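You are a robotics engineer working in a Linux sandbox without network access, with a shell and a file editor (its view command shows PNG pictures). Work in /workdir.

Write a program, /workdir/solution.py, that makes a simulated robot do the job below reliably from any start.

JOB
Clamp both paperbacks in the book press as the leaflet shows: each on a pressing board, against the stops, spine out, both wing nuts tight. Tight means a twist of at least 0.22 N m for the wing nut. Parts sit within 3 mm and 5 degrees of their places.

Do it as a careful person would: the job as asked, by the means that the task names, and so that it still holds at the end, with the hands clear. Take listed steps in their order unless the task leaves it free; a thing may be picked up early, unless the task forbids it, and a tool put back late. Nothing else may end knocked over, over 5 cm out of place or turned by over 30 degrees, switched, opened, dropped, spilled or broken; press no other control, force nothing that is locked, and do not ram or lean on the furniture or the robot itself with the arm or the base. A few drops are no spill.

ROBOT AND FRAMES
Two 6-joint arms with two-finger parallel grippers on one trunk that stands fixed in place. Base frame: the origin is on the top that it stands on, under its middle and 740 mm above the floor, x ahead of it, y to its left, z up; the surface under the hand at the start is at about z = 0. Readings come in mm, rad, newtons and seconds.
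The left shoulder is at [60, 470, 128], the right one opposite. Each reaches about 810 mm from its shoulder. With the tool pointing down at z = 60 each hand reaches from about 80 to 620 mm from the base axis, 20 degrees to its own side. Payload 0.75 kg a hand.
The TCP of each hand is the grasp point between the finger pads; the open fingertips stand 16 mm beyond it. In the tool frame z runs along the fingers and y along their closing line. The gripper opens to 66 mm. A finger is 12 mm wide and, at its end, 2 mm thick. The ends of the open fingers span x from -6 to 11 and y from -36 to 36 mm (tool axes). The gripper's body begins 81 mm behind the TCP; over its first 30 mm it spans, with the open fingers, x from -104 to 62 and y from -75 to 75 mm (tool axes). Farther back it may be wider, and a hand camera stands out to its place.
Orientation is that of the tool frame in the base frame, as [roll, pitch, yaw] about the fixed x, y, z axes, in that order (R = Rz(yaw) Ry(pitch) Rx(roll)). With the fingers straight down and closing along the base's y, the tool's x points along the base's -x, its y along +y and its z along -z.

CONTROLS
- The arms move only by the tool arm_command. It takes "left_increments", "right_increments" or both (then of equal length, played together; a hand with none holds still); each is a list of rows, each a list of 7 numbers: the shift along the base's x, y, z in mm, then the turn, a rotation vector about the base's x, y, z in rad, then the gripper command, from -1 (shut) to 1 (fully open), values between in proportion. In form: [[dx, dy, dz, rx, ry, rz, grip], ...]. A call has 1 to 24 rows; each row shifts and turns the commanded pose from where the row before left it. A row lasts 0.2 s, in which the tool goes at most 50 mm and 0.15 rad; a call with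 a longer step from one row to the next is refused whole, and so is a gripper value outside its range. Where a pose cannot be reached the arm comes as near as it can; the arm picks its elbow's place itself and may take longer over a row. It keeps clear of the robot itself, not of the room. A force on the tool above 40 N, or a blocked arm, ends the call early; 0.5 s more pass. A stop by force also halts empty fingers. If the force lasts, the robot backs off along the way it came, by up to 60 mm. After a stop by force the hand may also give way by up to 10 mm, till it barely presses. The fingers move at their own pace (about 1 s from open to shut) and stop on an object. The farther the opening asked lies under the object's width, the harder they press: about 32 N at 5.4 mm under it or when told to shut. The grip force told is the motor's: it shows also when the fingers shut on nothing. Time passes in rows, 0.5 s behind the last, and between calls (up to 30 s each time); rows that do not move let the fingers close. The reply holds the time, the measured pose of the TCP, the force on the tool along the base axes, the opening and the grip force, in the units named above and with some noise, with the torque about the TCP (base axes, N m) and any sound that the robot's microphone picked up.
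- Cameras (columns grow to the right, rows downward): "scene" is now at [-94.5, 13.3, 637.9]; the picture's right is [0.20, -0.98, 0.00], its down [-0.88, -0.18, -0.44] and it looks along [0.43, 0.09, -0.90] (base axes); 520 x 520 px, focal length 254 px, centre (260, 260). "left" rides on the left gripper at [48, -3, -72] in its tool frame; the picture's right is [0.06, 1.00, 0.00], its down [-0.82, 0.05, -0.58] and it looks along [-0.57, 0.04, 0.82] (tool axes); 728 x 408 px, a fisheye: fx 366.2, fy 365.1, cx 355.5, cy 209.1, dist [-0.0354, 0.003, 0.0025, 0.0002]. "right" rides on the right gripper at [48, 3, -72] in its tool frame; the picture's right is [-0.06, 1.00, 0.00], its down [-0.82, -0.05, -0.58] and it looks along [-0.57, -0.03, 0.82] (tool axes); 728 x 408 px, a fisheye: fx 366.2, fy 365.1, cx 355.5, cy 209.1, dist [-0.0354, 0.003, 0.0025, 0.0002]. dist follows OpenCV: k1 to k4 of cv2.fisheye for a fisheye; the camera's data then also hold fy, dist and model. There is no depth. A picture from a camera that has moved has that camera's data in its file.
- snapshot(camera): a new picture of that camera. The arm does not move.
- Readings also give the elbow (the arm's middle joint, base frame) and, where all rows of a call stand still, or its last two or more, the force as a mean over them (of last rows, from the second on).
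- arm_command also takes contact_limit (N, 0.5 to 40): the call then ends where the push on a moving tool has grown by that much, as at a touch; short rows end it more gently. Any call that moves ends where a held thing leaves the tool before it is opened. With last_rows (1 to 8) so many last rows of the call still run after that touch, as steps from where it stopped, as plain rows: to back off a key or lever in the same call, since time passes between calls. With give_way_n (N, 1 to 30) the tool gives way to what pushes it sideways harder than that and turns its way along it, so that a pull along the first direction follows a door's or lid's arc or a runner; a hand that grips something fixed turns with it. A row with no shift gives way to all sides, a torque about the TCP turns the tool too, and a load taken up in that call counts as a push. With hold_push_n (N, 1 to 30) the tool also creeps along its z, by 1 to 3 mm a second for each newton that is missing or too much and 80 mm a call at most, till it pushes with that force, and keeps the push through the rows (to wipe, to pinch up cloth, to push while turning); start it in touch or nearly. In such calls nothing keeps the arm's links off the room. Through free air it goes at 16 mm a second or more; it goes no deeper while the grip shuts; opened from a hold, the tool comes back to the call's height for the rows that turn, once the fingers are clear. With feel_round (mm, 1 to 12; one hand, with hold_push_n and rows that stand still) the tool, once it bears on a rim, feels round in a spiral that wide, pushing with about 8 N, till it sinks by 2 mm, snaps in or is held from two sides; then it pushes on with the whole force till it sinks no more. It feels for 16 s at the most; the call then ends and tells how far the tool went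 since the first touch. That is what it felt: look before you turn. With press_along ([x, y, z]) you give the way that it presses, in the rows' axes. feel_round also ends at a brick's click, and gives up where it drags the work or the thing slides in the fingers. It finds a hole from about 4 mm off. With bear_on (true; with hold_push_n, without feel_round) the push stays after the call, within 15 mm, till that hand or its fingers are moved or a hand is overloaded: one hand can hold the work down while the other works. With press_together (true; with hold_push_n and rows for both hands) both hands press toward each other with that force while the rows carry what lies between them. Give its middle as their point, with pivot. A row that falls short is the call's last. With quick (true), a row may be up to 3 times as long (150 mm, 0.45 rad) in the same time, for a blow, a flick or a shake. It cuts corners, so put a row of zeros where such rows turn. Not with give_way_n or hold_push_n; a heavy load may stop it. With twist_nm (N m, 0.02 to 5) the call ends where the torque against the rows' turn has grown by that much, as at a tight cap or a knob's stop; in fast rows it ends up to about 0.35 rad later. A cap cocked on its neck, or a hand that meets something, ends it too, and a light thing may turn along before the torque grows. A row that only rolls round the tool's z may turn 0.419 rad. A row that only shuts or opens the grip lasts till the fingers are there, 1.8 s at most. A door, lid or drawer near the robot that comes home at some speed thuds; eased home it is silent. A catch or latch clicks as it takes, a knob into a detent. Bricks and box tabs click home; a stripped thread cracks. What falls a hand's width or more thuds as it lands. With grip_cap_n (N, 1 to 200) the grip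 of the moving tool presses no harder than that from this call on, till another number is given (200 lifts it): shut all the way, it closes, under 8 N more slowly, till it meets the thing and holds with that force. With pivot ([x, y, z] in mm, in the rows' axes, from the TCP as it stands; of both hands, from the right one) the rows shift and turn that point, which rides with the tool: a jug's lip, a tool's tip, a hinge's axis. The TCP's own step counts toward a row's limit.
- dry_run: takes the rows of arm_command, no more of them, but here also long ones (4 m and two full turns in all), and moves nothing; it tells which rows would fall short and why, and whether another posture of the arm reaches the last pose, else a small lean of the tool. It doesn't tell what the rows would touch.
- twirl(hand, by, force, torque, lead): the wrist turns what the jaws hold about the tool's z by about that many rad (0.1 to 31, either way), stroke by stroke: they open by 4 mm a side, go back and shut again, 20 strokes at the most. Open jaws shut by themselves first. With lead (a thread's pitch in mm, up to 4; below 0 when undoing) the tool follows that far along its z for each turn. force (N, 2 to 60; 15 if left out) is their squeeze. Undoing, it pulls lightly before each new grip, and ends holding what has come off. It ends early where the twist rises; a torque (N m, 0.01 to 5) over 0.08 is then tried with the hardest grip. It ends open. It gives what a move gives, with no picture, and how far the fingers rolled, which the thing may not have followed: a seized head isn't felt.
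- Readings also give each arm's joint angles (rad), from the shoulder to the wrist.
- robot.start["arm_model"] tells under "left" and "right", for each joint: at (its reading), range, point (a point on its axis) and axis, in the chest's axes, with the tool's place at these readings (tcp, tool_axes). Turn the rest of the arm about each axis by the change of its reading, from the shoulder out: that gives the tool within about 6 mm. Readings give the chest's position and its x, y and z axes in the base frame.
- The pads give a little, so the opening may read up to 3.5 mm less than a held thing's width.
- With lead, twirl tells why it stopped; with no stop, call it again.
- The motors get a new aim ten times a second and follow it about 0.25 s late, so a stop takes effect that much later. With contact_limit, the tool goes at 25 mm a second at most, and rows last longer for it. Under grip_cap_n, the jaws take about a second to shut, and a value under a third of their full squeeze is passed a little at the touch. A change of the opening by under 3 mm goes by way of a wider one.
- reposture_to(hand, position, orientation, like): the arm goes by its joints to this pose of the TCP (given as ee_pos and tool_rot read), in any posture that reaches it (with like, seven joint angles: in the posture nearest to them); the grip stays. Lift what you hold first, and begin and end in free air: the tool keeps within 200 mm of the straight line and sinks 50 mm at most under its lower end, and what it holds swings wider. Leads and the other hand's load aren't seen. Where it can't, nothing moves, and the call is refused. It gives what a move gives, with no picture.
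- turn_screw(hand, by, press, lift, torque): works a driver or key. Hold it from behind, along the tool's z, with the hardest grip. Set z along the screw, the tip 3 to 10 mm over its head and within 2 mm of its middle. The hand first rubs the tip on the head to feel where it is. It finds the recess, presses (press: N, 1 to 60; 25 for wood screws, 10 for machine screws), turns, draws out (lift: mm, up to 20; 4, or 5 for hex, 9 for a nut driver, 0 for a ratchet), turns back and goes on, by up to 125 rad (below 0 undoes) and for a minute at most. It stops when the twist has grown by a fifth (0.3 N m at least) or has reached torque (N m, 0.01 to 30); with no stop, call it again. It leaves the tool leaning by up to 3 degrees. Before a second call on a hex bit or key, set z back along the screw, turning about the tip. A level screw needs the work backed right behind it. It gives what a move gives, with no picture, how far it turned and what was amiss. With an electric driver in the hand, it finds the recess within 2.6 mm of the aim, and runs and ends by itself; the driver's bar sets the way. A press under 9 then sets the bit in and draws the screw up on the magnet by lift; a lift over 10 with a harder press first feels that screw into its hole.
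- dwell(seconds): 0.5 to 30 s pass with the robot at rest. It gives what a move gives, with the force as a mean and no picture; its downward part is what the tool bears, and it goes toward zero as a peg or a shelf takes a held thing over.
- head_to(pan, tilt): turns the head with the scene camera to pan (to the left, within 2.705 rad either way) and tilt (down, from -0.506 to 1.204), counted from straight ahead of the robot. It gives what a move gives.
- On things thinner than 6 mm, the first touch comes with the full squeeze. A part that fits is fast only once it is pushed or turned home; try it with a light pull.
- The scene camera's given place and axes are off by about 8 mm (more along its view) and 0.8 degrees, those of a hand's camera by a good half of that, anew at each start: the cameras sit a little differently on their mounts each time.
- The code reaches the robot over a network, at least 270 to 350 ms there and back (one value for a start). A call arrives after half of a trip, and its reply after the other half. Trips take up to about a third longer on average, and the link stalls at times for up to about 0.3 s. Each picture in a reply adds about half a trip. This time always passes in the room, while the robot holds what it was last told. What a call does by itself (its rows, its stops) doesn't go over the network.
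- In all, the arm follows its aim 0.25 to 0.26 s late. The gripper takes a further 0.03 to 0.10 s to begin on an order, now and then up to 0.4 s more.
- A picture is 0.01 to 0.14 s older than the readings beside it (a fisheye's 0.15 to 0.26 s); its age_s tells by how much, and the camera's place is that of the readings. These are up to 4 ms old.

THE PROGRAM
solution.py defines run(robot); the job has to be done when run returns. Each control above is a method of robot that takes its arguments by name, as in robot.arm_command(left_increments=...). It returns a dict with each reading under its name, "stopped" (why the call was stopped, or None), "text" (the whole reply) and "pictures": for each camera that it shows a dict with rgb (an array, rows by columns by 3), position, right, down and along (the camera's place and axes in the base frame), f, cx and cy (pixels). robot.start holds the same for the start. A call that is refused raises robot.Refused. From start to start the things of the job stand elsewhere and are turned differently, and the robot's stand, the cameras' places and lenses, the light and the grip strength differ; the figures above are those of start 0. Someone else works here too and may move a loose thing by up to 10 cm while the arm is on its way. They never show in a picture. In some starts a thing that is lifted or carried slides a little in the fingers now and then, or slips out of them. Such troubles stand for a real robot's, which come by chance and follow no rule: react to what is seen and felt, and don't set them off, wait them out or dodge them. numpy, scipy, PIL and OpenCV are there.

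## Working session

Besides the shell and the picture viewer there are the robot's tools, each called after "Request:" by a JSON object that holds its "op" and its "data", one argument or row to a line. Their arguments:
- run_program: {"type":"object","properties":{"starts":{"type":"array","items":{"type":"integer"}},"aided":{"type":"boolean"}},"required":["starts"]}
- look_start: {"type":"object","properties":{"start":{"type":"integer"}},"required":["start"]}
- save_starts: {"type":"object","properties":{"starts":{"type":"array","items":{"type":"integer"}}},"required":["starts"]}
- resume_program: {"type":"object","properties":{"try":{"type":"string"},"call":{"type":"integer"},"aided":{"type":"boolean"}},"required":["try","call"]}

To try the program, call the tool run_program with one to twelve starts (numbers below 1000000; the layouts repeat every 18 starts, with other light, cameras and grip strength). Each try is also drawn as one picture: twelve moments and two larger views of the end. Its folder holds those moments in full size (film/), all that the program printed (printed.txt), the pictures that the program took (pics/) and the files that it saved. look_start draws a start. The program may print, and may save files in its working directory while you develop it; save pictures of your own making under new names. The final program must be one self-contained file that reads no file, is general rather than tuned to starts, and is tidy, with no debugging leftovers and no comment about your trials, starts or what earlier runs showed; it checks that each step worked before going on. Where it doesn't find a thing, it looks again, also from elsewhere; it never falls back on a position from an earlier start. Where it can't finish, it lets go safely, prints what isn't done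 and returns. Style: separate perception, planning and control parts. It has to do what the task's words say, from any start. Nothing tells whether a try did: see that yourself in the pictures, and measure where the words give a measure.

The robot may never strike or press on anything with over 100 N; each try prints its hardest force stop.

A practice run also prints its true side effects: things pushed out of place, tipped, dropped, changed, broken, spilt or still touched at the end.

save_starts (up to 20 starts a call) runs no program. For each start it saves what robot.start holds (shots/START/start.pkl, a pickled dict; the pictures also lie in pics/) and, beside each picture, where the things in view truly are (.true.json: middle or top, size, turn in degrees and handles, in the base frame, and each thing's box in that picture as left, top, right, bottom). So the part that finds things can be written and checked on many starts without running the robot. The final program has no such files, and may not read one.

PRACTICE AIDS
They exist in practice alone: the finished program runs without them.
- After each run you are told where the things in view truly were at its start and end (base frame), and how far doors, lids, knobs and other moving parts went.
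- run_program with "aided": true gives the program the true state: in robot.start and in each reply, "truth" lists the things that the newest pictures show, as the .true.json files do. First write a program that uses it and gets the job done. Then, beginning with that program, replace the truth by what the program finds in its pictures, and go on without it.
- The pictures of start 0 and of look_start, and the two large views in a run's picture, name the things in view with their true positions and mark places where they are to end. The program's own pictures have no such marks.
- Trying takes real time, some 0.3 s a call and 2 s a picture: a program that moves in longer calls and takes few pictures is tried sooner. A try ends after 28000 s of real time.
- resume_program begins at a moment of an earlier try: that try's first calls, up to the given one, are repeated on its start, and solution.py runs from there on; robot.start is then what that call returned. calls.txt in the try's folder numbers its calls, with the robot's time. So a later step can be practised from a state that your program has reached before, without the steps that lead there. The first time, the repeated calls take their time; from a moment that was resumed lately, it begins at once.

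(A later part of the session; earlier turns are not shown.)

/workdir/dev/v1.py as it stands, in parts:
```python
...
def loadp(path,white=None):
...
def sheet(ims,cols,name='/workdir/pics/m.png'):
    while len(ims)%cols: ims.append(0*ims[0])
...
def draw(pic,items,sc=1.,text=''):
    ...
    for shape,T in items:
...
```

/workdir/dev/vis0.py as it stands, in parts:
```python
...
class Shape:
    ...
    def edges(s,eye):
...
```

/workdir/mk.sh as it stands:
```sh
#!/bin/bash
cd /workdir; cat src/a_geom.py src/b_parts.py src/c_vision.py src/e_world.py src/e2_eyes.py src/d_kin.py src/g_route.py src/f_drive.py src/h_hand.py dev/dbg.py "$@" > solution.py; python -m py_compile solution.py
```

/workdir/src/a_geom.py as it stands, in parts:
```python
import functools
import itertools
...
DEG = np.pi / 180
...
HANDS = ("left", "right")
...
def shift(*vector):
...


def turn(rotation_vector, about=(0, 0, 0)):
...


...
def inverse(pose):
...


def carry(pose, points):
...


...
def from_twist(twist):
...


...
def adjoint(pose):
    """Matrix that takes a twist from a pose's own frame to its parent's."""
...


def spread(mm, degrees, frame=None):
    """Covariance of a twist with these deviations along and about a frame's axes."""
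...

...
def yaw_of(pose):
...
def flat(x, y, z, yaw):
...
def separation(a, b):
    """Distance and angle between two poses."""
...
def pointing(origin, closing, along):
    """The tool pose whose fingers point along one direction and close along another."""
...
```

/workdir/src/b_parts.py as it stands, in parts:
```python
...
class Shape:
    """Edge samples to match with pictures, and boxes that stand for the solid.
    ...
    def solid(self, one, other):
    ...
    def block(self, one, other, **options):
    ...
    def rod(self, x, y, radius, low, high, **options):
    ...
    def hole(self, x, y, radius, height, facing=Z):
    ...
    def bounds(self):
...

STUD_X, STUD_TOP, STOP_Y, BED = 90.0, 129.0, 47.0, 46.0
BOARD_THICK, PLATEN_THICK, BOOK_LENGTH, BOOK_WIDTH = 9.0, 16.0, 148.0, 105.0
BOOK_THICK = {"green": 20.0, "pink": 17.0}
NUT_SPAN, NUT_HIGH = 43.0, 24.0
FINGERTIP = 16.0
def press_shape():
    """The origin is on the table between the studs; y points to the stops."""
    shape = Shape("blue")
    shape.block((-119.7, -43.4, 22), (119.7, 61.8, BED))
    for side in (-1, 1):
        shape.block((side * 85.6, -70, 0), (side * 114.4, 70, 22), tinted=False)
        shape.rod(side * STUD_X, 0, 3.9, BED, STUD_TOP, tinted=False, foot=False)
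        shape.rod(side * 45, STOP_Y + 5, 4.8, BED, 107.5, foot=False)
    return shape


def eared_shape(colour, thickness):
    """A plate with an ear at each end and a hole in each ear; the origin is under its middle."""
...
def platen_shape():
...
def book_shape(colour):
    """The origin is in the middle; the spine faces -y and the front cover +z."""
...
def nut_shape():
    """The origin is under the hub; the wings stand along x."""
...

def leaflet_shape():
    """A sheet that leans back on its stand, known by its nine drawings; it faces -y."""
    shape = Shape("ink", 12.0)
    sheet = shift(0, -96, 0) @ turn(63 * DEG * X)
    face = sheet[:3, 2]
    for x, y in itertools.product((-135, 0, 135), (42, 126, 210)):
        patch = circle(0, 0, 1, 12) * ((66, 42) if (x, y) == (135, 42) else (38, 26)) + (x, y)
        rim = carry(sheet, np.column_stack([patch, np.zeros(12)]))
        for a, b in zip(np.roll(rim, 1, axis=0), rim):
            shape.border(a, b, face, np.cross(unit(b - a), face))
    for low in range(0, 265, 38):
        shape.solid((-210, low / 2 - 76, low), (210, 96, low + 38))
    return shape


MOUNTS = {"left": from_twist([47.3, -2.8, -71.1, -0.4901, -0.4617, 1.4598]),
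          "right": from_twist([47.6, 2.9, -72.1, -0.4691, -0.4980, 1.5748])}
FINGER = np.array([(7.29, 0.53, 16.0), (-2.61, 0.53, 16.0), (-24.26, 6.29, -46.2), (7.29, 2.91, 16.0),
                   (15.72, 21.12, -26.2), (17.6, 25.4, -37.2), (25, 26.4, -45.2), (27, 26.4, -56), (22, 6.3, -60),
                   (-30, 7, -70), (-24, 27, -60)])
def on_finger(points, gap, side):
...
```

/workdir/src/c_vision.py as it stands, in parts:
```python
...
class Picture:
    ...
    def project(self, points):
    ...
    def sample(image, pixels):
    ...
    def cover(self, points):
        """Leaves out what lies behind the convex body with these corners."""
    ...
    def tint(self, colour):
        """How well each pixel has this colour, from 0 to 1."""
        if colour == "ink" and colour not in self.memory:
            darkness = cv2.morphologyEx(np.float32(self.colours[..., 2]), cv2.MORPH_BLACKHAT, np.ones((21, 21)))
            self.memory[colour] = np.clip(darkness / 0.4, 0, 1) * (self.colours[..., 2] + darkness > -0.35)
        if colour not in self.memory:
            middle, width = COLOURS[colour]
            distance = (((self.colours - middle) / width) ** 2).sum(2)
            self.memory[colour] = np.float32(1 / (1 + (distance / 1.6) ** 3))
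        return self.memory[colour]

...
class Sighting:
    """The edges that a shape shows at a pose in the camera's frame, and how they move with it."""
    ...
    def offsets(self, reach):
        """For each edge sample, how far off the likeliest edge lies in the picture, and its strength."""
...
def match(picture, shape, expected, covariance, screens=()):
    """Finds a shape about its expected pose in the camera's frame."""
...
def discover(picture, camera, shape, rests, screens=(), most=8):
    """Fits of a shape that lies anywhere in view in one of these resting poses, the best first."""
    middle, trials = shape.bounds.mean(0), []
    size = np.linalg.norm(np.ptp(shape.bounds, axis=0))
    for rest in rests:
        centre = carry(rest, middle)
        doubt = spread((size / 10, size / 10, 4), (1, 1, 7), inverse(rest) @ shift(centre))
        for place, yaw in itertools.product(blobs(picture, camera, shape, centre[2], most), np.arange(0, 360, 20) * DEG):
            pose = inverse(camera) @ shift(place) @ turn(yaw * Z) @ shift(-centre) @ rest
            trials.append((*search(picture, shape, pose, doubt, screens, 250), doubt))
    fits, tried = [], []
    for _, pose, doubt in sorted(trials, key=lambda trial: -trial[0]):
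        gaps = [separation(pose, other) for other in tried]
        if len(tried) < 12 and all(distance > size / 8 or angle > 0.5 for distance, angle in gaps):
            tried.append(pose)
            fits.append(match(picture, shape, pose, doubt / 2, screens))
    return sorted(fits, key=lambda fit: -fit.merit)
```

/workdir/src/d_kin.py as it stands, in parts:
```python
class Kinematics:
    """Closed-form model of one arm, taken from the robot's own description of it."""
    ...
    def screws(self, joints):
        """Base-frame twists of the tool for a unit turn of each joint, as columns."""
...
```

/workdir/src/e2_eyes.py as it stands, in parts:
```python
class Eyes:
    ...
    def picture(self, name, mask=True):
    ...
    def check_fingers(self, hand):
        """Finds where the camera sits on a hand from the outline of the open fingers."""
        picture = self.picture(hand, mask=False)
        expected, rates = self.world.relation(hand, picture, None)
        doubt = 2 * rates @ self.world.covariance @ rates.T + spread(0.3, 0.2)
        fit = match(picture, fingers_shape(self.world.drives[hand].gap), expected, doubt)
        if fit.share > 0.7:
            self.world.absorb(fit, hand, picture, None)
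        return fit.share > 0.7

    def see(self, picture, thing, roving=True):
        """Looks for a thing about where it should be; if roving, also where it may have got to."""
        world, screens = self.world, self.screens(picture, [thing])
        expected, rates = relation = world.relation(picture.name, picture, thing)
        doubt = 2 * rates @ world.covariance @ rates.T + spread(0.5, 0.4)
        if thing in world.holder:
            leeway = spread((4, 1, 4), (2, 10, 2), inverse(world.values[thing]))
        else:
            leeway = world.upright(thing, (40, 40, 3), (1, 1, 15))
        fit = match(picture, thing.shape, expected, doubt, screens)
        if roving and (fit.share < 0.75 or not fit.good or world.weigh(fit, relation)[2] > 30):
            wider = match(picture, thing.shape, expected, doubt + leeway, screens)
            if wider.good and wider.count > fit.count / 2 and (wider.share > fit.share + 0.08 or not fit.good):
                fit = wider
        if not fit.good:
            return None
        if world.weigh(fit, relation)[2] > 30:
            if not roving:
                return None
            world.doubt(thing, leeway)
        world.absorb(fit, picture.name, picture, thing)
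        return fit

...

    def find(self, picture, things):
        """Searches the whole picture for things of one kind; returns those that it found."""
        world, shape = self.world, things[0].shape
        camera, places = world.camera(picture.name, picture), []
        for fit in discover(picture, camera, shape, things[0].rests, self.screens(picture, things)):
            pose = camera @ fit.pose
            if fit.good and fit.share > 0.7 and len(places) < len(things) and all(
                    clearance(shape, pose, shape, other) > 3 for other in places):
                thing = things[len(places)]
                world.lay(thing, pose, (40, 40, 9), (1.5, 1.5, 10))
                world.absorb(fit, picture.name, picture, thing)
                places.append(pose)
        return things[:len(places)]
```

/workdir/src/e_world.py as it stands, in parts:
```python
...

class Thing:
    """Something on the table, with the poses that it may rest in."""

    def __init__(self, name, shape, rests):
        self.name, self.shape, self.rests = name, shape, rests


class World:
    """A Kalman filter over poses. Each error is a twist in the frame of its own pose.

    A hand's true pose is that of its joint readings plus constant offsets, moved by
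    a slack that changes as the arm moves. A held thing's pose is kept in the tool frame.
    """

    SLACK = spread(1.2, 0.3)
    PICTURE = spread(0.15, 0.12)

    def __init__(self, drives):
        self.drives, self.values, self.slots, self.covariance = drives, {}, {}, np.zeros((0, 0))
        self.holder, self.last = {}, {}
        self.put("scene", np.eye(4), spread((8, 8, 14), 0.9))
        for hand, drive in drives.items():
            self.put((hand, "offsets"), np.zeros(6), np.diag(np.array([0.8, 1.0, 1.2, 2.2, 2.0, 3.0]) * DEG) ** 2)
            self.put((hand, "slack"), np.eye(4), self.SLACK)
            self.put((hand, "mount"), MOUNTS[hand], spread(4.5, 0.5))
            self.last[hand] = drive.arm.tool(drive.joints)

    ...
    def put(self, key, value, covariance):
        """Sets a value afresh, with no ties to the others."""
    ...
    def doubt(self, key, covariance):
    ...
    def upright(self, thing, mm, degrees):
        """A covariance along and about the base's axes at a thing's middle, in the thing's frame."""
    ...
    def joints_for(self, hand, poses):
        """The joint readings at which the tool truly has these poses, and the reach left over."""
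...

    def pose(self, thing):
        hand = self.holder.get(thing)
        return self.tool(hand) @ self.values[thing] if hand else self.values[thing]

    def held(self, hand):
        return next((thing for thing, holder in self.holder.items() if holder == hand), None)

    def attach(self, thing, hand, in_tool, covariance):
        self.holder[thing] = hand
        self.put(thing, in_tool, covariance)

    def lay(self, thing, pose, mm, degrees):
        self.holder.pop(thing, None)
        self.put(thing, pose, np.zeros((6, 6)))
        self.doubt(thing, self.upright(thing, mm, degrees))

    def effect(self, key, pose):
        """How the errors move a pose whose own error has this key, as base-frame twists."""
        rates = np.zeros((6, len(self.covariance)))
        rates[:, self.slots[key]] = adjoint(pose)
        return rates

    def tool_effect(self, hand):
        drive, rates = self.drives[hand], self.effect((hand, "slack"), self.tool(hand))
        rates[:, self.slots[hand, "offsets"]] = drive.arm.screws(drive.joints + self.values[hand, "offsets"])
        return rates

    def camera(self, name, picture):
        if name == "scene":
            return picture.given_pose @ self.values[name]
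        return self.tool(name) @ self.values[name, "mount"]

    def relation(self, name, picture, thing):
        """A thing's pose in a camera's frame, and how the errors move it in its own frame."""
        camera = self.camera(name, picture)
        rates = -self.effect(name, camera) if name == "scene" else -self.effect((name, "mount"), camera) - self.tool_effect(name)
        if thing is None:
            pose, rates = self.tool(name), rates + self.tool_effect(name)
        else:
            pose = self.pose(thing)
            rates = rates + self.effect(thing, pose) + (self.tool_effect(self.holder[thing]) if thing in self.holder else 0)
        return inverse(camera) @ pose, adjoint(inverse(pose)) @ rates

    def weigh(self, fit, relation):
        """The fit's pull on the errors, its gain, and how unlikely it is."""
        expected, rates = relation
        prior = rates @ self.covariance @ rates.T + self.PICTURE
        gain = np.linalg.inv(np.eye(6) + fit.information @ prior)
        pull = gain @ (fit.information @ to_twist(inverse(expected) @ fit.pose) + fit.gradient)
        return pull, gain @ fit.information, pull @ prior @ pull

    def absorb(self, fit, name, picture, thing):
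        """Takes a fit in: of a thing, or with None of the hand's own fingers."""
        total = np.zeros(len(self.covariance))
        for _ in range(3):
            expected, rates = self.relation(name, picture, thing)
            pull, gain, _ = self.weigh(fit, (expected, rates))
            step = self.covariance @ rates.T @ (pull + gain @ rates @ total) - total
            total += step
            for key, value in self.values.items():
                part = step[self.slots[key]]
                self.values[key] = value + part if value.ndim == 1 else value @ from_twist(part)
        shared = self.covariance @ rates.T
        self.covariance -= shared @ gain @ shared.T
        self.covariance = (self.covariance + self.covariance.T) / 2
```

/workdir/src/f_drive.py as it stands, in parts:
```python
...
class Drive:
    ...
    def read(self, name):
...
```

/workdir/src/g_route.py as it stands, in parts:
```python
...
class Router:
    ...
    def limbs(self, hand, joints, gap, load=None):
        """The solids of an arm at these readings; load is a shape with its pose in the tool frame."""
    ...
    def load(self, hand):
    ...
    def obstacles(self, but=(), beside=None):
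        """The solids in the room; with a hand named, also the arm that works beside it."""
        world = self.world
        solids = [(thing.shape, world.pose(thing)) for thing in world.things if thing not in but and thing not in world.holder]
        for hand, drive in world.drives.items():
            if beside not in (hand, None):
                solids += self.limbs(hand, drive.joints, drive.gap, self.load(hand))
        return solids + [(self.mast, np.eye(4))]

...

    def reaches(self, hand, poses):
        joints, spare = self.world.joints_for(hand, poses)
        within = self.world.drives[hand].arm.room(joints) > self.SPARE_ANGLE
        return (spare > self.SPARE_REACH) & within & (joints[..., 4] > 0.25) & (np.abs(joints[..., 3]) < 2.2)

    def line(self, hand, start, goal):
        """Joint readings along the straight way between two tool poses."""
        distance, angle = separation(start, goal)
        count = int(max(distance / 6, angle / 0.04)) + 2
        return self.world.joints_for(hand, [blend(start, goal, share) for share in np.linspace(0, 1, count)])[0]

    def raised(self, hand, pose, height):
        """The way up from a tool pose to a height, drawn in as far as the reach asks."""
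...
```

View /workdir/pics/m.png

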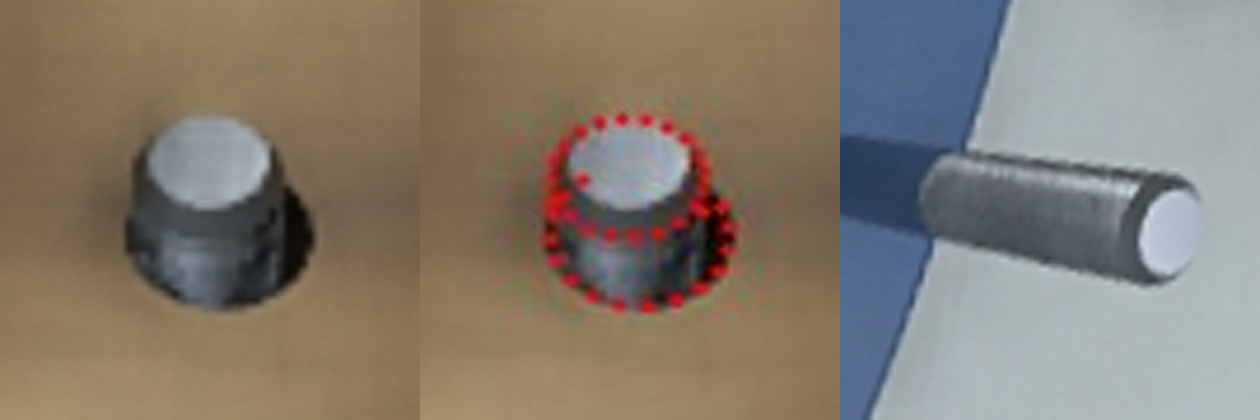

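```bash
cd /workdir; python - <<'E'
import json
for t in json.load(open('shots/0/pics/000_scene.true.json'))['things']:
    if t['name'] in('press base','pressing board','press platen','green paperback','pink paperback','wing nut'): print({k:v for k,v in t.items() if k!='box'})
E
cat > dev/p1.py <<'E'
exec(open('/workdir/dev/v1.py').read())
names='y0 y1 zb bed top pin piny fx0 fx1 fy sx px hx'.split()
p0=np.array([-43.4,61.8,22,46,129,107.5,52,85.6,114.4,70,90,45,119.7])
def mk(p):
    y0,y1,zb,bed,top,pin,piny,fx0,fx1,fy,sx,px,hx=p
    s=Shape('blue',4.)
    s.block((-hx,y0,zb),(hx,y1,bed))
    for k in(-1,1):
        s.block((k*fx0,-fy,0),(k*fx1,fy,zb),tinted=False)
        s.rod(k*sx,0,3.9,bed,top,tinted=False,foot=False)
        s.hole(k*sx,0,3.0,top+1)
        s.rod(k*px,piny,4.8,bed,pin,foot=False)
    return s
fs=sorted(glob.glob('runs/008_start0/pics/*left.png'))[2:6]
pics=[loadp(f[:-4]) for f in fs]
P=flat(178,136,0,-178*DEG);poses=[]
for pic in pics:
    for side in(-1,1): pic.cover(carry(inverse(MOUNTS['left']@shift(-.8,3.1,-1.3)),on_finger(FINGER,66,side)))
    e=inverse(pic.given_pose)@P
    f=match(pic,mk(p0),e,spread(8,3,inverse(e)));print(f.share,f.count);poses.append(f.pose)
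p=p0.copy();n=len(p)
for reach in(4,3,3,2,2,2,1.5,1.5,1.5,1.2,1.2):
    s=mk(p);A=[];b=[]
    D=[]
    for j in range(n):
        q=p.copy();q[j]+=1e-3;e=mk(q).edges
        D.append((e[:,:3]-s.edges[:,:3])/1e-3 if len(e)==len(s.edges) else (s.edges[:,:3]-mk(2*p-q).edges[:,:3])/1e-3)
    D=np.array(D)
    for i,pic in enumerate(pics):
        S=Sighting(pic,s,poses[i]);off,w=S.offsets(reach)
        allpx=pic.project(carry(poses[i],s.edges[:,:3]));idx=[np.argmin(((allpx-x)**2).sum(1)) for x in S.pixels]
        J=np.zeros((len(off),n+6*len(pics)));J[:,:n]=np.einsum('jkd,kd->kj',D[:,idx],S.rates[:,:3]);J[:,n+6*i:n+6*i+6]=S.rates
        w=np.sqrt(w/(1+(2*off/reach)**2));A.append(J*w[:,None]);b.append(off*w)
    R=np.zeros((n,n+6*len(pics)));R[:,:n]=np.eye(n)*.1;R[10,10]=100
    A=np.vstack(A+[R]);b=np.concatenate(b+[np.zeros(n)]);x=np.linalg.lstsq(A,b,rcond=None)[0]
    p+=x[:n];poses=[T@from_twist(x[n+6*i:n+6*i+6]) for i,T in enumerate(poses)]
sd=np.sqrt(np.diag(np.linalg.inv(A.T@A)))[:n]*.5
print(*['%s %.1f±%.1f'%z for z in zip(names,p,sd)],sep='; ')
sheet([draw(pic,[(mk(p),T)]) for pic,T in zip(pics,poses)],2)
E
python dev/p1.py
```

```text
{'name': 'press base', 'centre': [178.0, 136.0, 67.0], 'size': [240.0, 140.0, 134.0], 'yaw': -178.0, 'tilt': 0, 'foot_top_z': [0.0, 134.0]}
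{'name': 'pressing board', 'centre': [237.0, 388.0, 27.0], 'size': [232.0, 88.0, 9.0], 'yaw': -94.0, 'tilt': 0, 'foot_top_z': [22.0, 31.0]}
{'name': 'green paperback', 'centre': [348.0, -121.0, 61.0], 'size': [20.0, 105.0, 148.0], 'yaw': -93.0, 'tilt': 90, 'foot_top_z': [8.0, 113.0]}
{'name': 'pressing board', 'centre': [355.0, 379.0, 27.0], 'size': [232.0, 88.0, 9.0], 'yaw': -94.0, 'tilt': 0, 'foot_top_z': [22.0, 31.0]}
{'name': 'pink paperback', 'centre': [345.0, -176.0, 61.0], 'size': [17.0, 105.0, 148.0], 'yaw': -93.0, 'tilt': 90, 'foot_top_z': [8.0, 113.0]}
{'name': 'press platen', 'centre': [201.0, -199.0, 43.0], 'size': [232.0, 88.0, 42.0], 'yaw': -93.0, 'tilt': 0, 'foot_top_z': [22.0, 64.0]}
{'name': 'wing nut', 'centre': [300.0, -273.0, 20.0], 'size': [43.0, 17.0, 24.0], 'yaw': 11.0, 'tilt': 0, 'foot_top_z': [8.0, 32.0]}
{'name': 'wing nut', 'centre': [396.0, -305.0, 20.0], 'size': [43.0, 17.0, 24.0], 'yaw': -133.0, 'tilt': 0, 'foot_top_z': [8.0, 32.0]}
0.8422818791946308 298
0.8988439306358381 346
0.9179331306990881 329
0.8817891373801917 313
y0 -44.4±0.1; y1 62.1±0.1; zb 23.6±0.3; bed 47.6±0.4; top 132.6±0.5; pin 110.5±0.5; piny 51.9±0.1; fx0 86.7±0.2; fx1 115.1±0.3; fy 70.3±0.2; sx 90.0±0.0; px 45.0±0.1; hx 120.6±0.2
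```

```bash
cd /workdir; sed -i 's/^p0=.*/p0=np.array([-44,62,24,48,133,112,52,86,114,70,90,45,120.])/' dev/p1.py; python dev/p1.py
```

```text
0.8903654485049833 301
0.9515669515669516 351
0.9059561128526645 319
0.8263665594855305 311
y0 -44.2±0.1; y1 62.3±0.1; zb 23.3±0.3; bed 47.8±0.4; top 132.9±0.5; pin 110.8±0.5; piny 52.0±0.1; fx0 86.8±0.2; fx1 115.3±0.3; fy 70.1±0.2; sx 90.0±0.0; px 45.0±0.1; hx 120.7±0.2
```

View /workdir/pics/m.png

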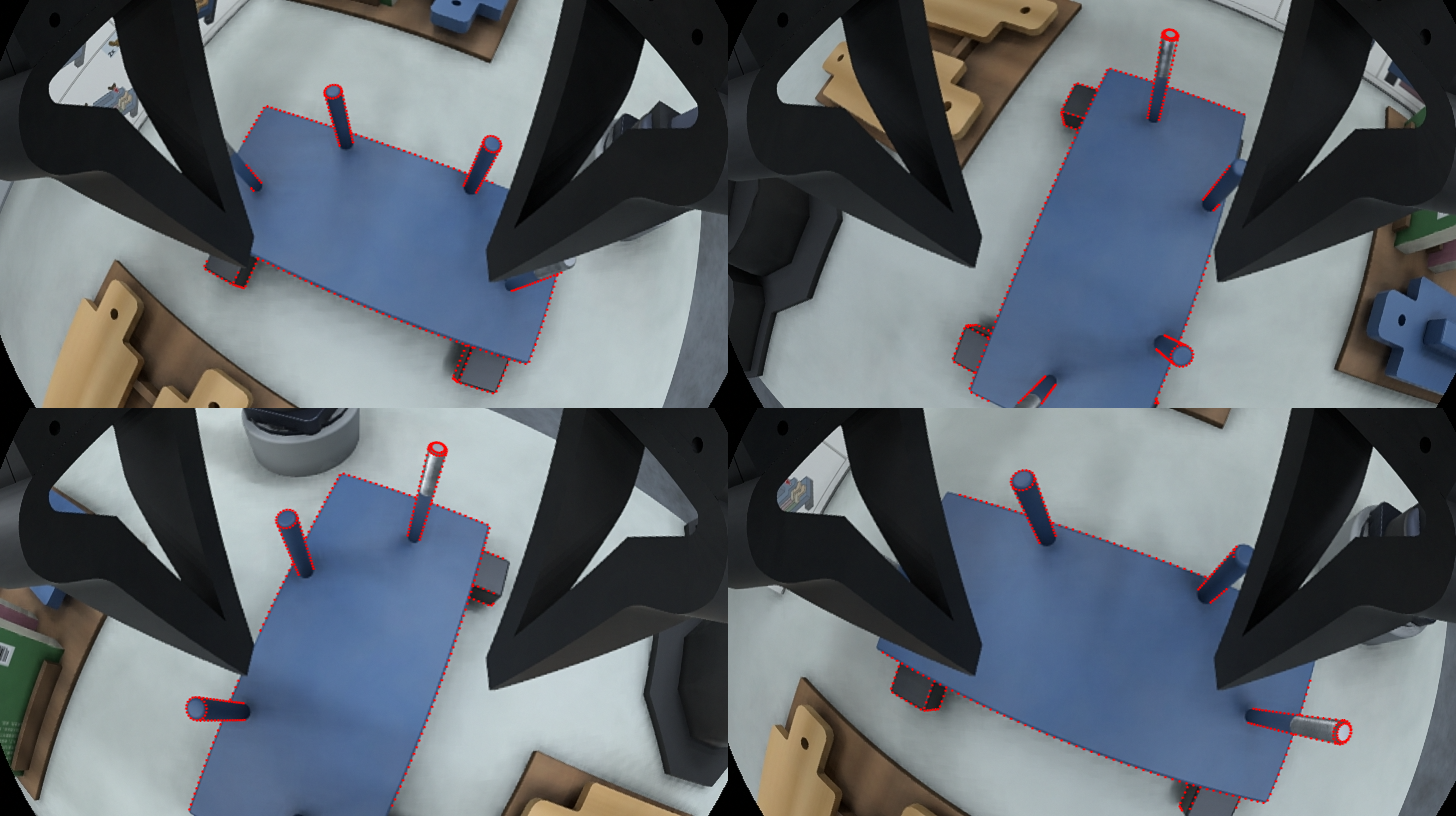

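```bash
cd /workdir; python - <<'E'
import re
p='src/b_parts.py';s=open(p).read()
s=s.replace("STUD_X, STUD_TOP, STOP_Y, BED = 90.0, 129.0, 47.0, 46.0","STUD_X, STUD_TOP, STOP_Y, BED = 90.0, 134.0, 47.0, 48.0")
s=s.replace("""    shape.block((-119.7, -43.4, 22), (119.7, 61.8, BED))
    for side in (-1, 1):
        shape.block((side * 85.6, -70, 0), (side * 114.4, 70, 22), tinted=False)
        shape.rod(side * STUD_X, 0, 3.9, BED, STUD_TOP, tinted=False, foot=False)
        shape.rod(side * 45, STOP_Y + 5, 4.8, BED, 107.5, foot=False)
""","""    shape.block((-120.2, -44, 23.7), (120.2, 62, BED))
    for side in (-1, 1):
        shape.block((side * 86.5, -70, 0), (side * 115, 70, 23.7), tinted=False)
        shape.rod(side * STUD_X, 0, 3.9, BED, STUD_TOP - 1, tinted=False, foot=False)
        shape.hole(side * STUD_X, 0, 3, STUD_TOP)
        shape.rod(side * 45, STOP_Y + 5, 4.8, BED, 111, foot=False)
""")
open(p,'w').write(s)
E
cat > dev/l1.py <<'E'
exec(open('/workdir/dev/v1.py').read())
ims=[]
for s in range(4):
    pic=loadp(sorted(glob.glob(f'runs/007_start{s}/pics/*scene.png'))[-1][:-4]);C=pic.given_pose
    t=[t for t in json.load(open(f'shots/{s}/pics/000_scene.true.json'))['things'] if 'leaflet' in t['name']][0]
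    T=flat(t['centre'][0],t['centre'][1],0,t['yaw']*DEG);print(t['centre'],t['size'],t['yaw'])
    a=draw(pic,[(leaflet_shape(),inverse(C)@T)],1)
    b=cv2.cvtColor(np.uint8(pic.tint('ink')*255),cv2.COLOR_GRAY2BGR)
    ims+=[cv2.resize(x[90:290,130:380],None,fx=1.5,fy=1.5,interpolation=cv2.INTER_CUBIC) for x in(a,b)]
sheet(ims,4)
E
python dev/l1.py
```

```text
[556.0, -6.0, 133.0] [420.0, 193.0, 265.0] -93.0
[622.0, 133.0, 133.0] [420.0, 193.0, 265.0] -91.0
[619.0, 101.0, 133.0] [420.0, 193.0, 265.0] -91.0
[612.0, 102.0, 133.0] [420.0, 193.0, 265.0] -91.0
```

View /workdir/pics/m.png

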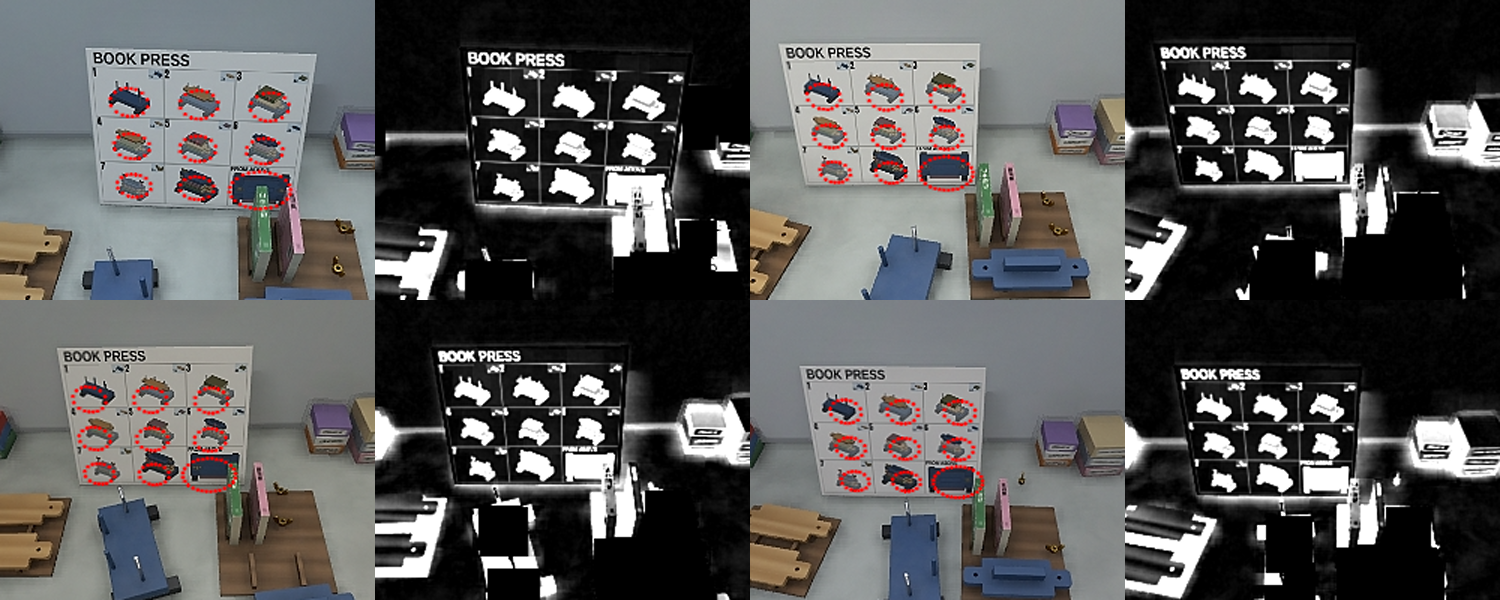

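```bash
cd /workdir; python - <<'E'
p='src/b_parts.py';s=open(p).read()
a=s.index('def leaflet_shape');b=s.index('MOUNTS =')
s=s[:a]+'''def leaflet_shape():
    """A sheet that leans back on its stand and faces -y."""
    shape = Shape()
    for low in range(0, 265, 38):
        shape.solid((-210, low / 2 - 100, low), (210, 96, low + 38))
    return shape


def leaflet_marks(across, up):
    """Points on the leaflet that lie so far from the middle of each of its nine drawings."""
    cells = [(x + across, y + up, 0) for x in (-135, 0, 135) for y in (46, 129, 212)]
    return carry(shift(0, -96, 0) @ turn(63 * DEG * X), cells)


'''+s[b:]
open(p,'w').write(s)
p='src/c_vision.py';s=open(p).read()
s=s.replace('''        if colour == "ink" and colour not in self.memory:
            darkness = cv2.morphologyEx(np.float32(self.colours[..., 2]), cv2.MORPH_BLACKHAT, np.ones((21, 21)))
            self.memory[colour] = np.clip(darkness / 0.4, 0, 1) * (self.colours[..., 2] + darkness > -0.35)
''','')
s=s.replace('''    return sorted(fits, key=lambda fit: -fit.merit)

''','''    return sorted(fits, key=lambda fit: -fit.merit)


def find_leaflet(picture, camera):
    """The pose of a sheet with three rows of three dark drawings, or None."""
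    brightness = np.float32(picture.colours[..., 2])
    darkness = cv2.morphologyEx(brightness, cv2.MORPH_BLACKHAT, np.ones((25, 25)))
    ink = cv2.GaussianBlur(np.clip(darkness / 0.4, 0, 1), (0, 0), 1.5)
    places = np.array(list(itertools.product(range(300, 800, 8), range(-500, 500, 8), [0])))
    marks = np.vstack([leaflet_marks(0, 0), leaflet_marks(-52, -22), leaflet_marks(52, -22)])
    best, found = 0.45, None
    for yaw in np.arange(-150, -29, 5) * DEG:
        points = carry(inverse(camera), places[:, None] + carry(turn(yaw * Z), marks))
        seen = picture.sample(ink, picture.project(points))
        merit = seen[:, :9].mean(1) - seen[:, 9:].mean(1)
        if merit.max() > best:
            best, found = merit.max(), flat(*places[merit.argmax()], yaw)
    return found

''')
open(p,'w').write(s)
E
cat > dev/l2.py <<'E'
exec(open('/workdir/src/c_vision.py').read().replace('return found','return found,best')) if 0 else None
exec(open('/workdir/dev/v1.py').read())
exec(open('/workdir/src/c_vision.py').read().replace('return found','return found,best'))
for s,f in [(s,sorted(glob.glob(f'runs/007_start{s}/pics/*scene.png'))[-1][:-4]) for s in range(4)]+[(s,f'shots/{s}/pics/000_scene') for s in range(18)]:
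    pic=loadp(f);t=[t for t in json.load(open(f'shots/{s}/pics/000_scene.true.json'))['things'] if 'leaflet' in t['name']]
    t0=time.time();T,b=find_leaflet(pic,pic.given_pose)
    print(s,'%.2f %.1fs'%(b,time.time()-t0),None if T is None else (T[:2,3],round(yaw_of(T)/DEG)),[(x['centre'][:2],x['yaw']) for x in t])
E
python dev/l2.py
```

```text
0 0.78 0.6s (array([564.,  -4.]), -90) [([556.0, -6.0], -93.0)]
1 0.77 0.4s (array([652., 140.]), -85) [([622.0, 133.0], -91.0)]
2 0.80 0.4s (array([644.,  92.]), -90) [([619.0, 101.0], -91.0)]
3 0.79 0.4s (array([620., 124.]), -90) [([612.0, 102.0], -91.0)]
0 0.58 0.4s (array([564., -12.]), -85) [([556.0, -6.0], -93.0)]
1 0.51 0.4s (array([ 516., -100.]), -125) [([622.0, 133.0], -91.0)]
2 0.50 0.4s (array([380.,  52.]), -115) [([619.0, 101.0], -91.0)]
3 0.57 0.4s (array([620., 116.]), -85) [([612.0, 102.0], -91.0)]
4 0.57 0.4s (array([612., 148.]), -80) [([615.0, 143.0], -90.0)]
5 0.45 0.4s None [([614.0, 57.0], -90.0)]
6 0.85 0.4s (array([540., 100.]), -85) []
7 0.56 0.4s (array([620., 180.]), -95) [([600.0, 180.0], -89.0)]
8 0.56 0.4s (array([660., 108.]), -85) [([627.0, 114.0], -91.0)]
9 0.78 0.4s (array([644., 108.]), -90) []
10 0.49 0.4s (array([580., 388.]), -75) [([580.0, 232.0], -83.0)]
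11 0.54 0.4s (array([628., 148.]), -90) [([616.0, 159.0], -92.0)]
12 0.53 0.4s (array([476., 172.]), -95) [([608.0, 183.0], -89.0)]
13 0.47 0.4s (array([620., 156.]), -90) [([629.0, 164.0], -89.0)]
14 0.70 0.4s (array([540., 196.]), -85) [([534.0, 194.0], -85.0)]
15 0.49 0.4s (array([636., 132.]), -80) [([612.0, 133.0], -90.0)]
16 0.56 0.4s (array([628.,  76.]), -85) [([615.0, 79.0], -89.0)]
17 0.50 0.4s (array([324., 212.]), -50) [([621.0, 43.0], -88.0)]
```

```bash
cd /workdir; sed -i 's/best, found = 0.45, None/best, found = 0.62, None/' src/c_vision.py; sed -i 's/^import functools/import collections\nimport functools/' src/a_geom.py
python - <<'E'
p='src/e_world.py';s=open(p).read()
a=s.index('class Thing');b=s.index('class World')
s=s[:a]+s[b:]
s=s.replace("""A held thing's pose is kept in the tool frame.
    \"\"\"""","""The pose of a thing that a hand or the press
    carries is kept in the carrier's frame.
    \"\"\"""")
s=s.replace("self.holder, self.last = {}, {}","self.carrier, self.last = {}, {}")
a=s.index('    def pose(self, thing)');b=s.index('    def camera(')
s=s[:a]+'''    def pose(self, thing):
        """Where a thing, or the tool of a named hand, is in the base frame."""
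        if thing in HANDS:
            return self.tool(thing)
        return self.pose(self.carrier[thing]) @ self.values[thing] if thing in self.carrier else self.values[thing]

    def held(self, hand):
        return next((thing for thing, carrier in self.carrier.items() if carrier == hand), None)

    def holder(self, thing):
        return self.carrier[thing] if self.carrier.get(thing) in HANDS else None

    def place(self, thing, pose, mm, degrees, carrier=None):
        """Takes a thing to be at a pose in the base frame, or in that of its carrier."""
        self.carrier.pop(thing, None)
        if carrier:
            self.carrier[thing] = carrier
        self.put(thing, pose, np.zeros((6, 6)))
        self.doubt(thing, self.upright(thing, mm, degrees))

    def forget(self, thing):
        self.carrier.pop(thing, None)
        self.values.pop(thing, None)

    def effect(self, key, pose):
        """How the errors move a pose whose own error has this key, as base-frame twists."""
        rates = np.zeros((6, len(self.covariance)))
        rates[:, self.slots[key]] = adjoint(pose)
        return rates

    def effects(self, thing):
        """How all errors move a thing or a named hand's tool."""
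        if thing in HANDS:
            drive, rates = self.drives[thing], self.effect((thing, "slack"), self.tool(thing))
            rates[:, self.slots[thing, "offsets"]] = drive.arm.screws(drive.joints + self.values[thing, "offsets"])
            return rates
        return self.effect(thing, self.pose(thing)) + (self.effects(self.carrier[thing]) if thing in self.carrier else 0)

'''+s[b:]
a=s.index('    def relation(');b=s.index('    def weigh(')
s=s[:a]+'''    def relation(self, name, picture, thing):
        """A thing's pose in a camera's frame, and how the errors move it in its own frame."""
        camera, pose = self.camera(name, picture), self.pose(thing)
        rates = self.effect(name, camera) if name == "scene" else self.effect((name, "mount"), camera) + self.effects(name)
        return inverse(camera) @ pose, adjoint(inverse(pose)) @ (self.effects(thing) - rates)

'''+s[b:]
s=s.replace('"""Takes a fit in: of a thing, or with None of the hand\'s own fingers."""','"""Takes in the fit of a thing, or of a named hand\'s fingers."""')
open(p,'w').write(s)

p='src/e2_eyes.py';s=open(p).read()
s=s.replace("relation(hand, picture, None)","relation(hand, picture, hand)").replace("absorb(fit, hand, picture, None)","absorb(fit, hand, picture, hand)")
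s=s.replace("if thing in world.holder:","if world.holder(thing):")
s=s.replace("leeway = world.upright(thing, (40, 40, 3), (1, 1, 15))","leeway = world.upright(thing, (40, 40, 4), (2.5, 2.5, 15))")
s=s.replace("world.lay(thing, pose, (40, 40, 9), (1.5, 1.5, 10))","world.place(thing, pose, (40, 40, 9), (3, 3, 10))")
s=s.replace('''    def find(self''','''    def bare_table(self, picture):
        """A test of where this scene picture shows nothing but the table, with room round it."""
        bare = cv2.medianBlur(np.uint8(picture.tint("table") > 0.3), 3)
        bare, camera = np.float32(cv2.erode(bare, np.ones((15, 15)))), inverse(self.world.camera("scene", picture))
        return lambda points: picture.sample(bare, picture.project(carry(camera, points))) > 0.5

    def find(self''')
open(p,'w').write(s)

p='src/g_route.py';s=open(p).read()
s=s.replace("if thing not in but and thing not in world.holder]","if thing not in but and not world.holder(thing)]")
open(p,'w').write(s)
E
cat > src/b2_things.py <<'E'
Grasp = collections.namedtuple("Grasp", "pose width opening cost")
STANDING = turn(-np.pi / 2 * X)


class Thing:
    """Something on the table, with the poses that it may rest in and the ways to grasp it."""

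    def __init__(self, name, shape, rests=(), grasps=()):
        self.name, self.shape, self.rests, self.grasps = name, shape, rests, grasps


def grasps_at(point, closing, along, leans, depth, width, spare, cost=0.0, sides=(1, -1)):
    """Grasps that meet a point at a depth behind the fingertips and lean about the closing line."""
    return [Grasp(pointing(point, side * closing, along) @ turn(lean * DEG * Y) @ shift(-2.3 * (depth < 6), 0, depth - FINGERTIP),
                  width, min(width + spare, 66), cost + abs(lean) / 20)
            for side in sides for lean in leans]


def make_board():
    grasps = [grasp for end in (-1, 1) for grasp in grasps_at((end * 87, 0, 4.5), -end * Y, -Z, [0], 3.3, 40, 16, sides=[1])]
    return Thing("pressing board", eared_shape("board", BOARD_THICK), [shift(0, 0, 0)], grasps)


def make_platen():
    return Thing("platen", platen_shape(), [shift(0, 0, 0)], grasps_at((0, 0, 36), Y, -Z, range(-30, 31, 10), 16, 20, 30))


def make_book(colour):
    grasps = grasps_at((0, -BOOK_WIDTH / 2, 0), Z, Y, range(-45, 46, 15), 16, BOOK_THICK[colour], 26)
    return Thing(f"{colour} paperback", book_shape(colour), [shift(0, 0, BOOK_WIDTH / 2) @ STANDING], grasps)


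def make_nut():
    """The first two grasps hold the wings' tips with the nut on the tool's axis."""
    grasps = grasps_at((0, 0, 18), X, -Z, [0], 11, NUT_SPAN, 17)
    grasps += grasps_at((0, 0, 18), X, -Z, (-30, -15, 15, 30), 9, NUT_SPAN, 17, 1.0)
    grasps += grasps_at((0, 0, 18), X, -Z, (-90, -80, 80, 90), 2.5, NUT_SPAN, 14, 1.0)
    grasps += grasps_at((0, 0, 8), Y, -Z, (-30, -15, 0, 15, 30), 4, 16, 18)
    lying = shift(0, 0, 12.4) @ turn(117 * DEG * X)
    return Thing("wing nut", nut_shape(), [shift(0, 0, 0), lying, lying @ turn(np.pi * Z)], grasps)


E
cat > src/i_plan.py <<'E'
# ============================================================================
# Planning: which hand takes a thing how, and where it hands the thing over
# ============================================================================

# A thing's poses that one grasp has to serve, the first being where it rests
Stop = collections.namedtuple("Stop", "poses cost")
Leg = collections.namedtuple("Leg", "hand grasp stop final")


def stop_at(pose, cost=0.0, rise=40.0):
    return Stop(np.array([pose, shift(rise / 2 * Z) @ pose, shift(rise * Z) @ pose]), cost)


def lowest(shape, pose):
    return carry(pose, shape.hull)[:, 2].min()


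class Planner:
    """Chooses hands, grasps and places by reach and by room."""

    LOW_THINGS, REGRASP = 36.0, 7.0
    TIPS = np.array([(-2.6, 0, FINGERTIP), (7.3, 0, FINGERTIP)])
    BODY = np.array([(62, 22, -62), (-104, 30, -81), (40, 75, -81), (-40, 75, -81)])

    def __init__(self, world, router):
        self.world, self.router = world, router

    def strain(self, hand, tools):
        """How awkward these tool poses are; infinite where the arm can't take them."""
        joints, spare = self.world.joints_for(hand, tools.reshape(-1, 4, 4))
        up, height = tools[..., 2, :3].reshape(-1, 3), tools[..., 2, 3].ravel()
        body = height + (up[:, [0, 2]] @ self.BODY[:, [0, 2]].T - np.abs(up[:, 1:2]) * self.BODY[:, 1]).min(1)
        room = self.world.drives[hand].arm.room(joints)
        cost = np.maximum(40 - spare, 0) / 10 + 5 * np.maximum(0.35 - room, 0) + np.arccos(np.clip(-up[:, 2], -1, 1))
        cost += np.maximum(np.abs(joints[:, 3]) - 1, 0) + np.maximum(70 - body, 0) / 20
        return np.where(self.router.allows(hand, joints, spare) & (body > self.LOW_THINGS), cost, np.inf).reshape(tools.shape[:-2])

    def roomy(self, hand, tools, gap, but=(), margin=3.0):
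        """Whether the hand and its forearm keep off the things at all these tool poses."""
        obstacles = self.router.obstacles(but)
        return all(self.router.room(self.router.limbs(hand, joints, gap), obstacles, -margin - 3) > margin
                   for joints in self.world.joints_for(hand, tools)[0])

    def choose(self, options, but=(), gap=66.0, margin=3.0):
        """Of (cost, hand, tool poses) the cheapest that can be done, as (hand, tool poses)."""
        options = [(cost + self.strain(hand, np.array(tools)).max(), hand, tools) for cost, hand, tools in options]
        for cost, hand, tools in sorted(options, key=lambda option: option[0]):
            if np.isfinite(cost) and self.roomy(hand, tools, gap, but, margin):
                return hand, tools
        return None, None

    def viewpoint(self, hand, point, distance, unlike=()):
        """A tool pose from which the hand's camera looks at a point, near the present one or unlike others."""
        options, now = [], self.world.tool(hand)
        for heading, lean in itertools.product(np.arange(0, 360, 30) * DEG, np.array([0, 20, 35]) * DEG):
            tool = turn(heading * Z) @ turn(lean * Y) @ pointing(0 * Z, Y, -Z)
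            tool = shift(point - carry(tool @ MOUNTS[hand], distance * Z)) @ tool
            turns = [separation(tool, other)[1] for other in unlike]
            options.append((-3 * min(*turns, 1.6) if turns else 2 * separation(tool, now)[1], hand, [tool]))
        _, tools = self.choose(options, margin=25.0)
        return tools and tools[0]

    def free_places(self, thing, bare):
        """Stops on the bare table where a thing may be set down."""
        places = np.array(list(itertools.product(range(-20, 500, 30), range(-300, 301, 30), [0])))
        stops = []
        for rest, yaw in itertools.product(thing.rests[:2], np.arange(0, 360, 30) * DEG):
            pose = turn(yaw * Z) @ rest
            footprint = carry(pose, thing.shape.hull) * (1, 1, 0)
            stops += [stop_at(shift(place) @ pose, self.REGRASP) for place in places[bare(places[:, None] + footprint).all(1)]]
        return stops

    def next_leg(self, thing, targets, grasps, between=()):
        """The first leg of the cheapest way that takes a thing to one of the targets, held by one of the grasps."""
        pose, holder = self.world.pose(thing), self.world.holder(thing)
        ways = [(hand, grasp) for hand in HANDS for grasp in thing.grasps]
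        fit = np.array([any(grasp is other for other in grasps) for _, grasp in ways])
        if holder:
            tool = inverse(self.world.values[thing])
            alike = min(range(len(ways)), key=lambda i: np.dot((1, 60), separation(ways[i][1].pose, tool)))
            ways.append((holder, ways[alike][1]._replace(pose=tool)))
            fit = np.append(fit, fit[alike] and separation(ways[alike][1].pose, tool)[1] < 0.35)
        stops = [stop_at(pose), *targets, *between]
        final = np.isin(np.arange(len(stops)), np.arange(len(targets)) + 1)
        poses, costs = np.array([stop.poses for stop in stops]), np.array([stop.cost for stop in stops])
        floors = np.array([lowest(thing.shape, stop.poses[0]) for stop in stops])
        table = np.zeros((len(stops), len(ways)))
        for i, (hand, grasp) in enumerate(ways):
            tools = np.concatenate([poses @ grasp.pose, poses[:, :1] @ grasp.pose @ shift(-30 * Z)], axis=1)
            strain = self.strain(hand, tools).max(1)
            tips = tools[:, 0, 2, 3] + (tools[:, 0, 2, :3] @ self.TIPS.T).min(1)
            allowed = (tips > floors - 1.5) & (fit[i] | ~final) & (final | (strain < 4.5) | (np.arange(len(stops)) == 0))
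            table[:, i] = np.where(allowed, strain + grasp.cost / 2, np.inf)
        if holder:
            table[0] = [np.inf] * (len(ways) - 1) + [0]
        for _ in range(400):
            chain = self.cheapest(table, costs, final)
            if chain is None:
                break
            tight = [(stop, way) for stop, way in chain
                     if not (holder and stop == 0) and not self.serves(thing, stops[stop], *ways[way], final[stop] or stop == 0)]
            if not tight:
                return Leg(*ways[chain[0][1]], stops[chain[1][0]], final[chain[1][0]])
            for stop, way in tight:
                table[stop, way] = np.inf
        return None

    def serves(self, thing, stop, hand, grasp, given):
        """Whether there is room for a grasp at a stop; a place that is only chosen needs more."""
        tools = [stop.poses[0] @ grasp.pose, stop.poses[-1] @ grasp.pose]
        return self.roomy(hand, tools, grasp.opening, [thing], 1.0 if given else 12.0)

    @staticmethod
    def cheapest(table, costs, final):
        """The cheapest chain of (stop, way) pairs from stop 0 to a final stop."""
        to_go = np.where(final, costs, np.inf)
        for _ in range(2):
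            held = (table + to_go[:, None]).min(0)
            to_go = np.where(final, costs, costs + (table + held).min(1))
            to_go[0] = np.inf
        stop, chain = 0, []
        while not final[stop]:
            held = (table + to_go[:, None]).min(0)
            way = (table[stop] + held).argmin()
            if not np.isfinite(table[stop, way] + held[way]):
                return None
            chain += [(stop, way), ((table[:, way] + to_go).argmin(), way)]
            stop = chain[-1][0]
        return chain


def plate_stops(press, height):
    """A board or the platen at its height in the press, either way round, and over the studs."""
    levels = (height, STUD_TOP, STUD_TOP + 12)
    return [Stop(np.array([press @ flat(0, 0, level, yaw) for level in levels]), 0.0) for yaw in (0, np.pi)]


BOOK_SHORT = 20.0


def book_tilted(book, height, tilt):
    """In the press's frame: a book that stands on its fore edge, short of the stops, with the spine raised."""
    return turn(-tilt * X, np.array([0, STOP_Y - BOOK_SHORT, height])) @ shift(-BOOK_SHORT * Y) @ book_seat(book, height)


def book_seat(book, height):
    return shift(0, STOP_Y - BOOK_WIDTH / 2, height + book.shape.bounds[1, 2])


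def book_stops(press, book, height):
    stops = []
    for tilt in np.array([30, 37, 44, 51]) * DEG:
        tilted = book_tilted(book, height, tilt)
        spine = np.array([0, -BOOK_WIDTH / 2, 0])
        lowered = shift(carry(book_tilted(book, height, 0), spine) - carry(tilted, spine) - 20 * Y) @ tilted @ shift(20 * Z)
        stops.append(Stop(press @ np.array([tilted, lowered, shift(25 * Z) @ tilted @ shift(-50 * Y)]), abs(tilt - 37 * DEG) * 6))
    return stops


def nut_stops(press, side, height):
    levels = (height, STUD_TOP, STUD_TOP + 8)
    return [Stop(np.array([press @ flat(side * STUD_X, 0, level, yaw) for level in levels]), 0.0) for yaw in np.arange(4) * np.pi / 2]


E
python - <<'E'
p='/workdir/src/g_route.py';s=open(p).read()
a=s.index('    def reaches(');b=s.index('    def line(')
s=s[:a]+'''    def allows(self, hand, joints, spare):
        within = self.world.drives[hand].arm.room(joints) > self.SPARE_ANGLE
        return (spare > self.SPARE_REACH) & within & (joints[..., 4] > 0.25) & (np.abs(joints[..., 3]) < 2.2)

'''+s[b:]
open(p,'w').write(s)
E
python - <<'E'
import pickle,numpy as np
d=pickle.load(open('/workdir/shots/0/start.pkl','rb'));print(d['arm_model']['left']['range'],d.keys())
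exec(open('/workdir/dev/v1.py').read())
k=Kinematics(d['arm_model']['left'],d['chest position']);print(k.span,k.hand,k.shoulder,k.limits)
E
```

```text
[[-3.05433, 3.05433], [-1.81514, 1.22173], [0.0, 0.0], [0.03491, 3.10669], [-3.05433, 3.05433], [-1.8326, 2.19911], [-3.05433, 3.05433]] dict_keys(['stopped', 'text', 'time_s', 'left_ee_pos', 'left_tool_rot', 'left_contact_force', 'left_torque', 'left_finger_gap', 'left_grasp_force', 'left_joint angles', 'left_elbow', 'right_ee_pos', 'right_tool_rot', 'right_contact_force', 'right_torque', 'right_finger_gap', 'right_grasp_force', 'right_joint angles', 'right_elbow', 'chest position', 'chest axes', 'head pan, tilt', 'pictures', 'arm_model'])
605.9143464516349 199.81698725085175 [ 60.1 470.  128. ] [[-3.05  3.05]
 [-1.82  1.22]
 [ 0.03  3.11]
 [-3.05  3.05]
 [-1.83  2.2 ]
 [-3.05  3.05]]
```

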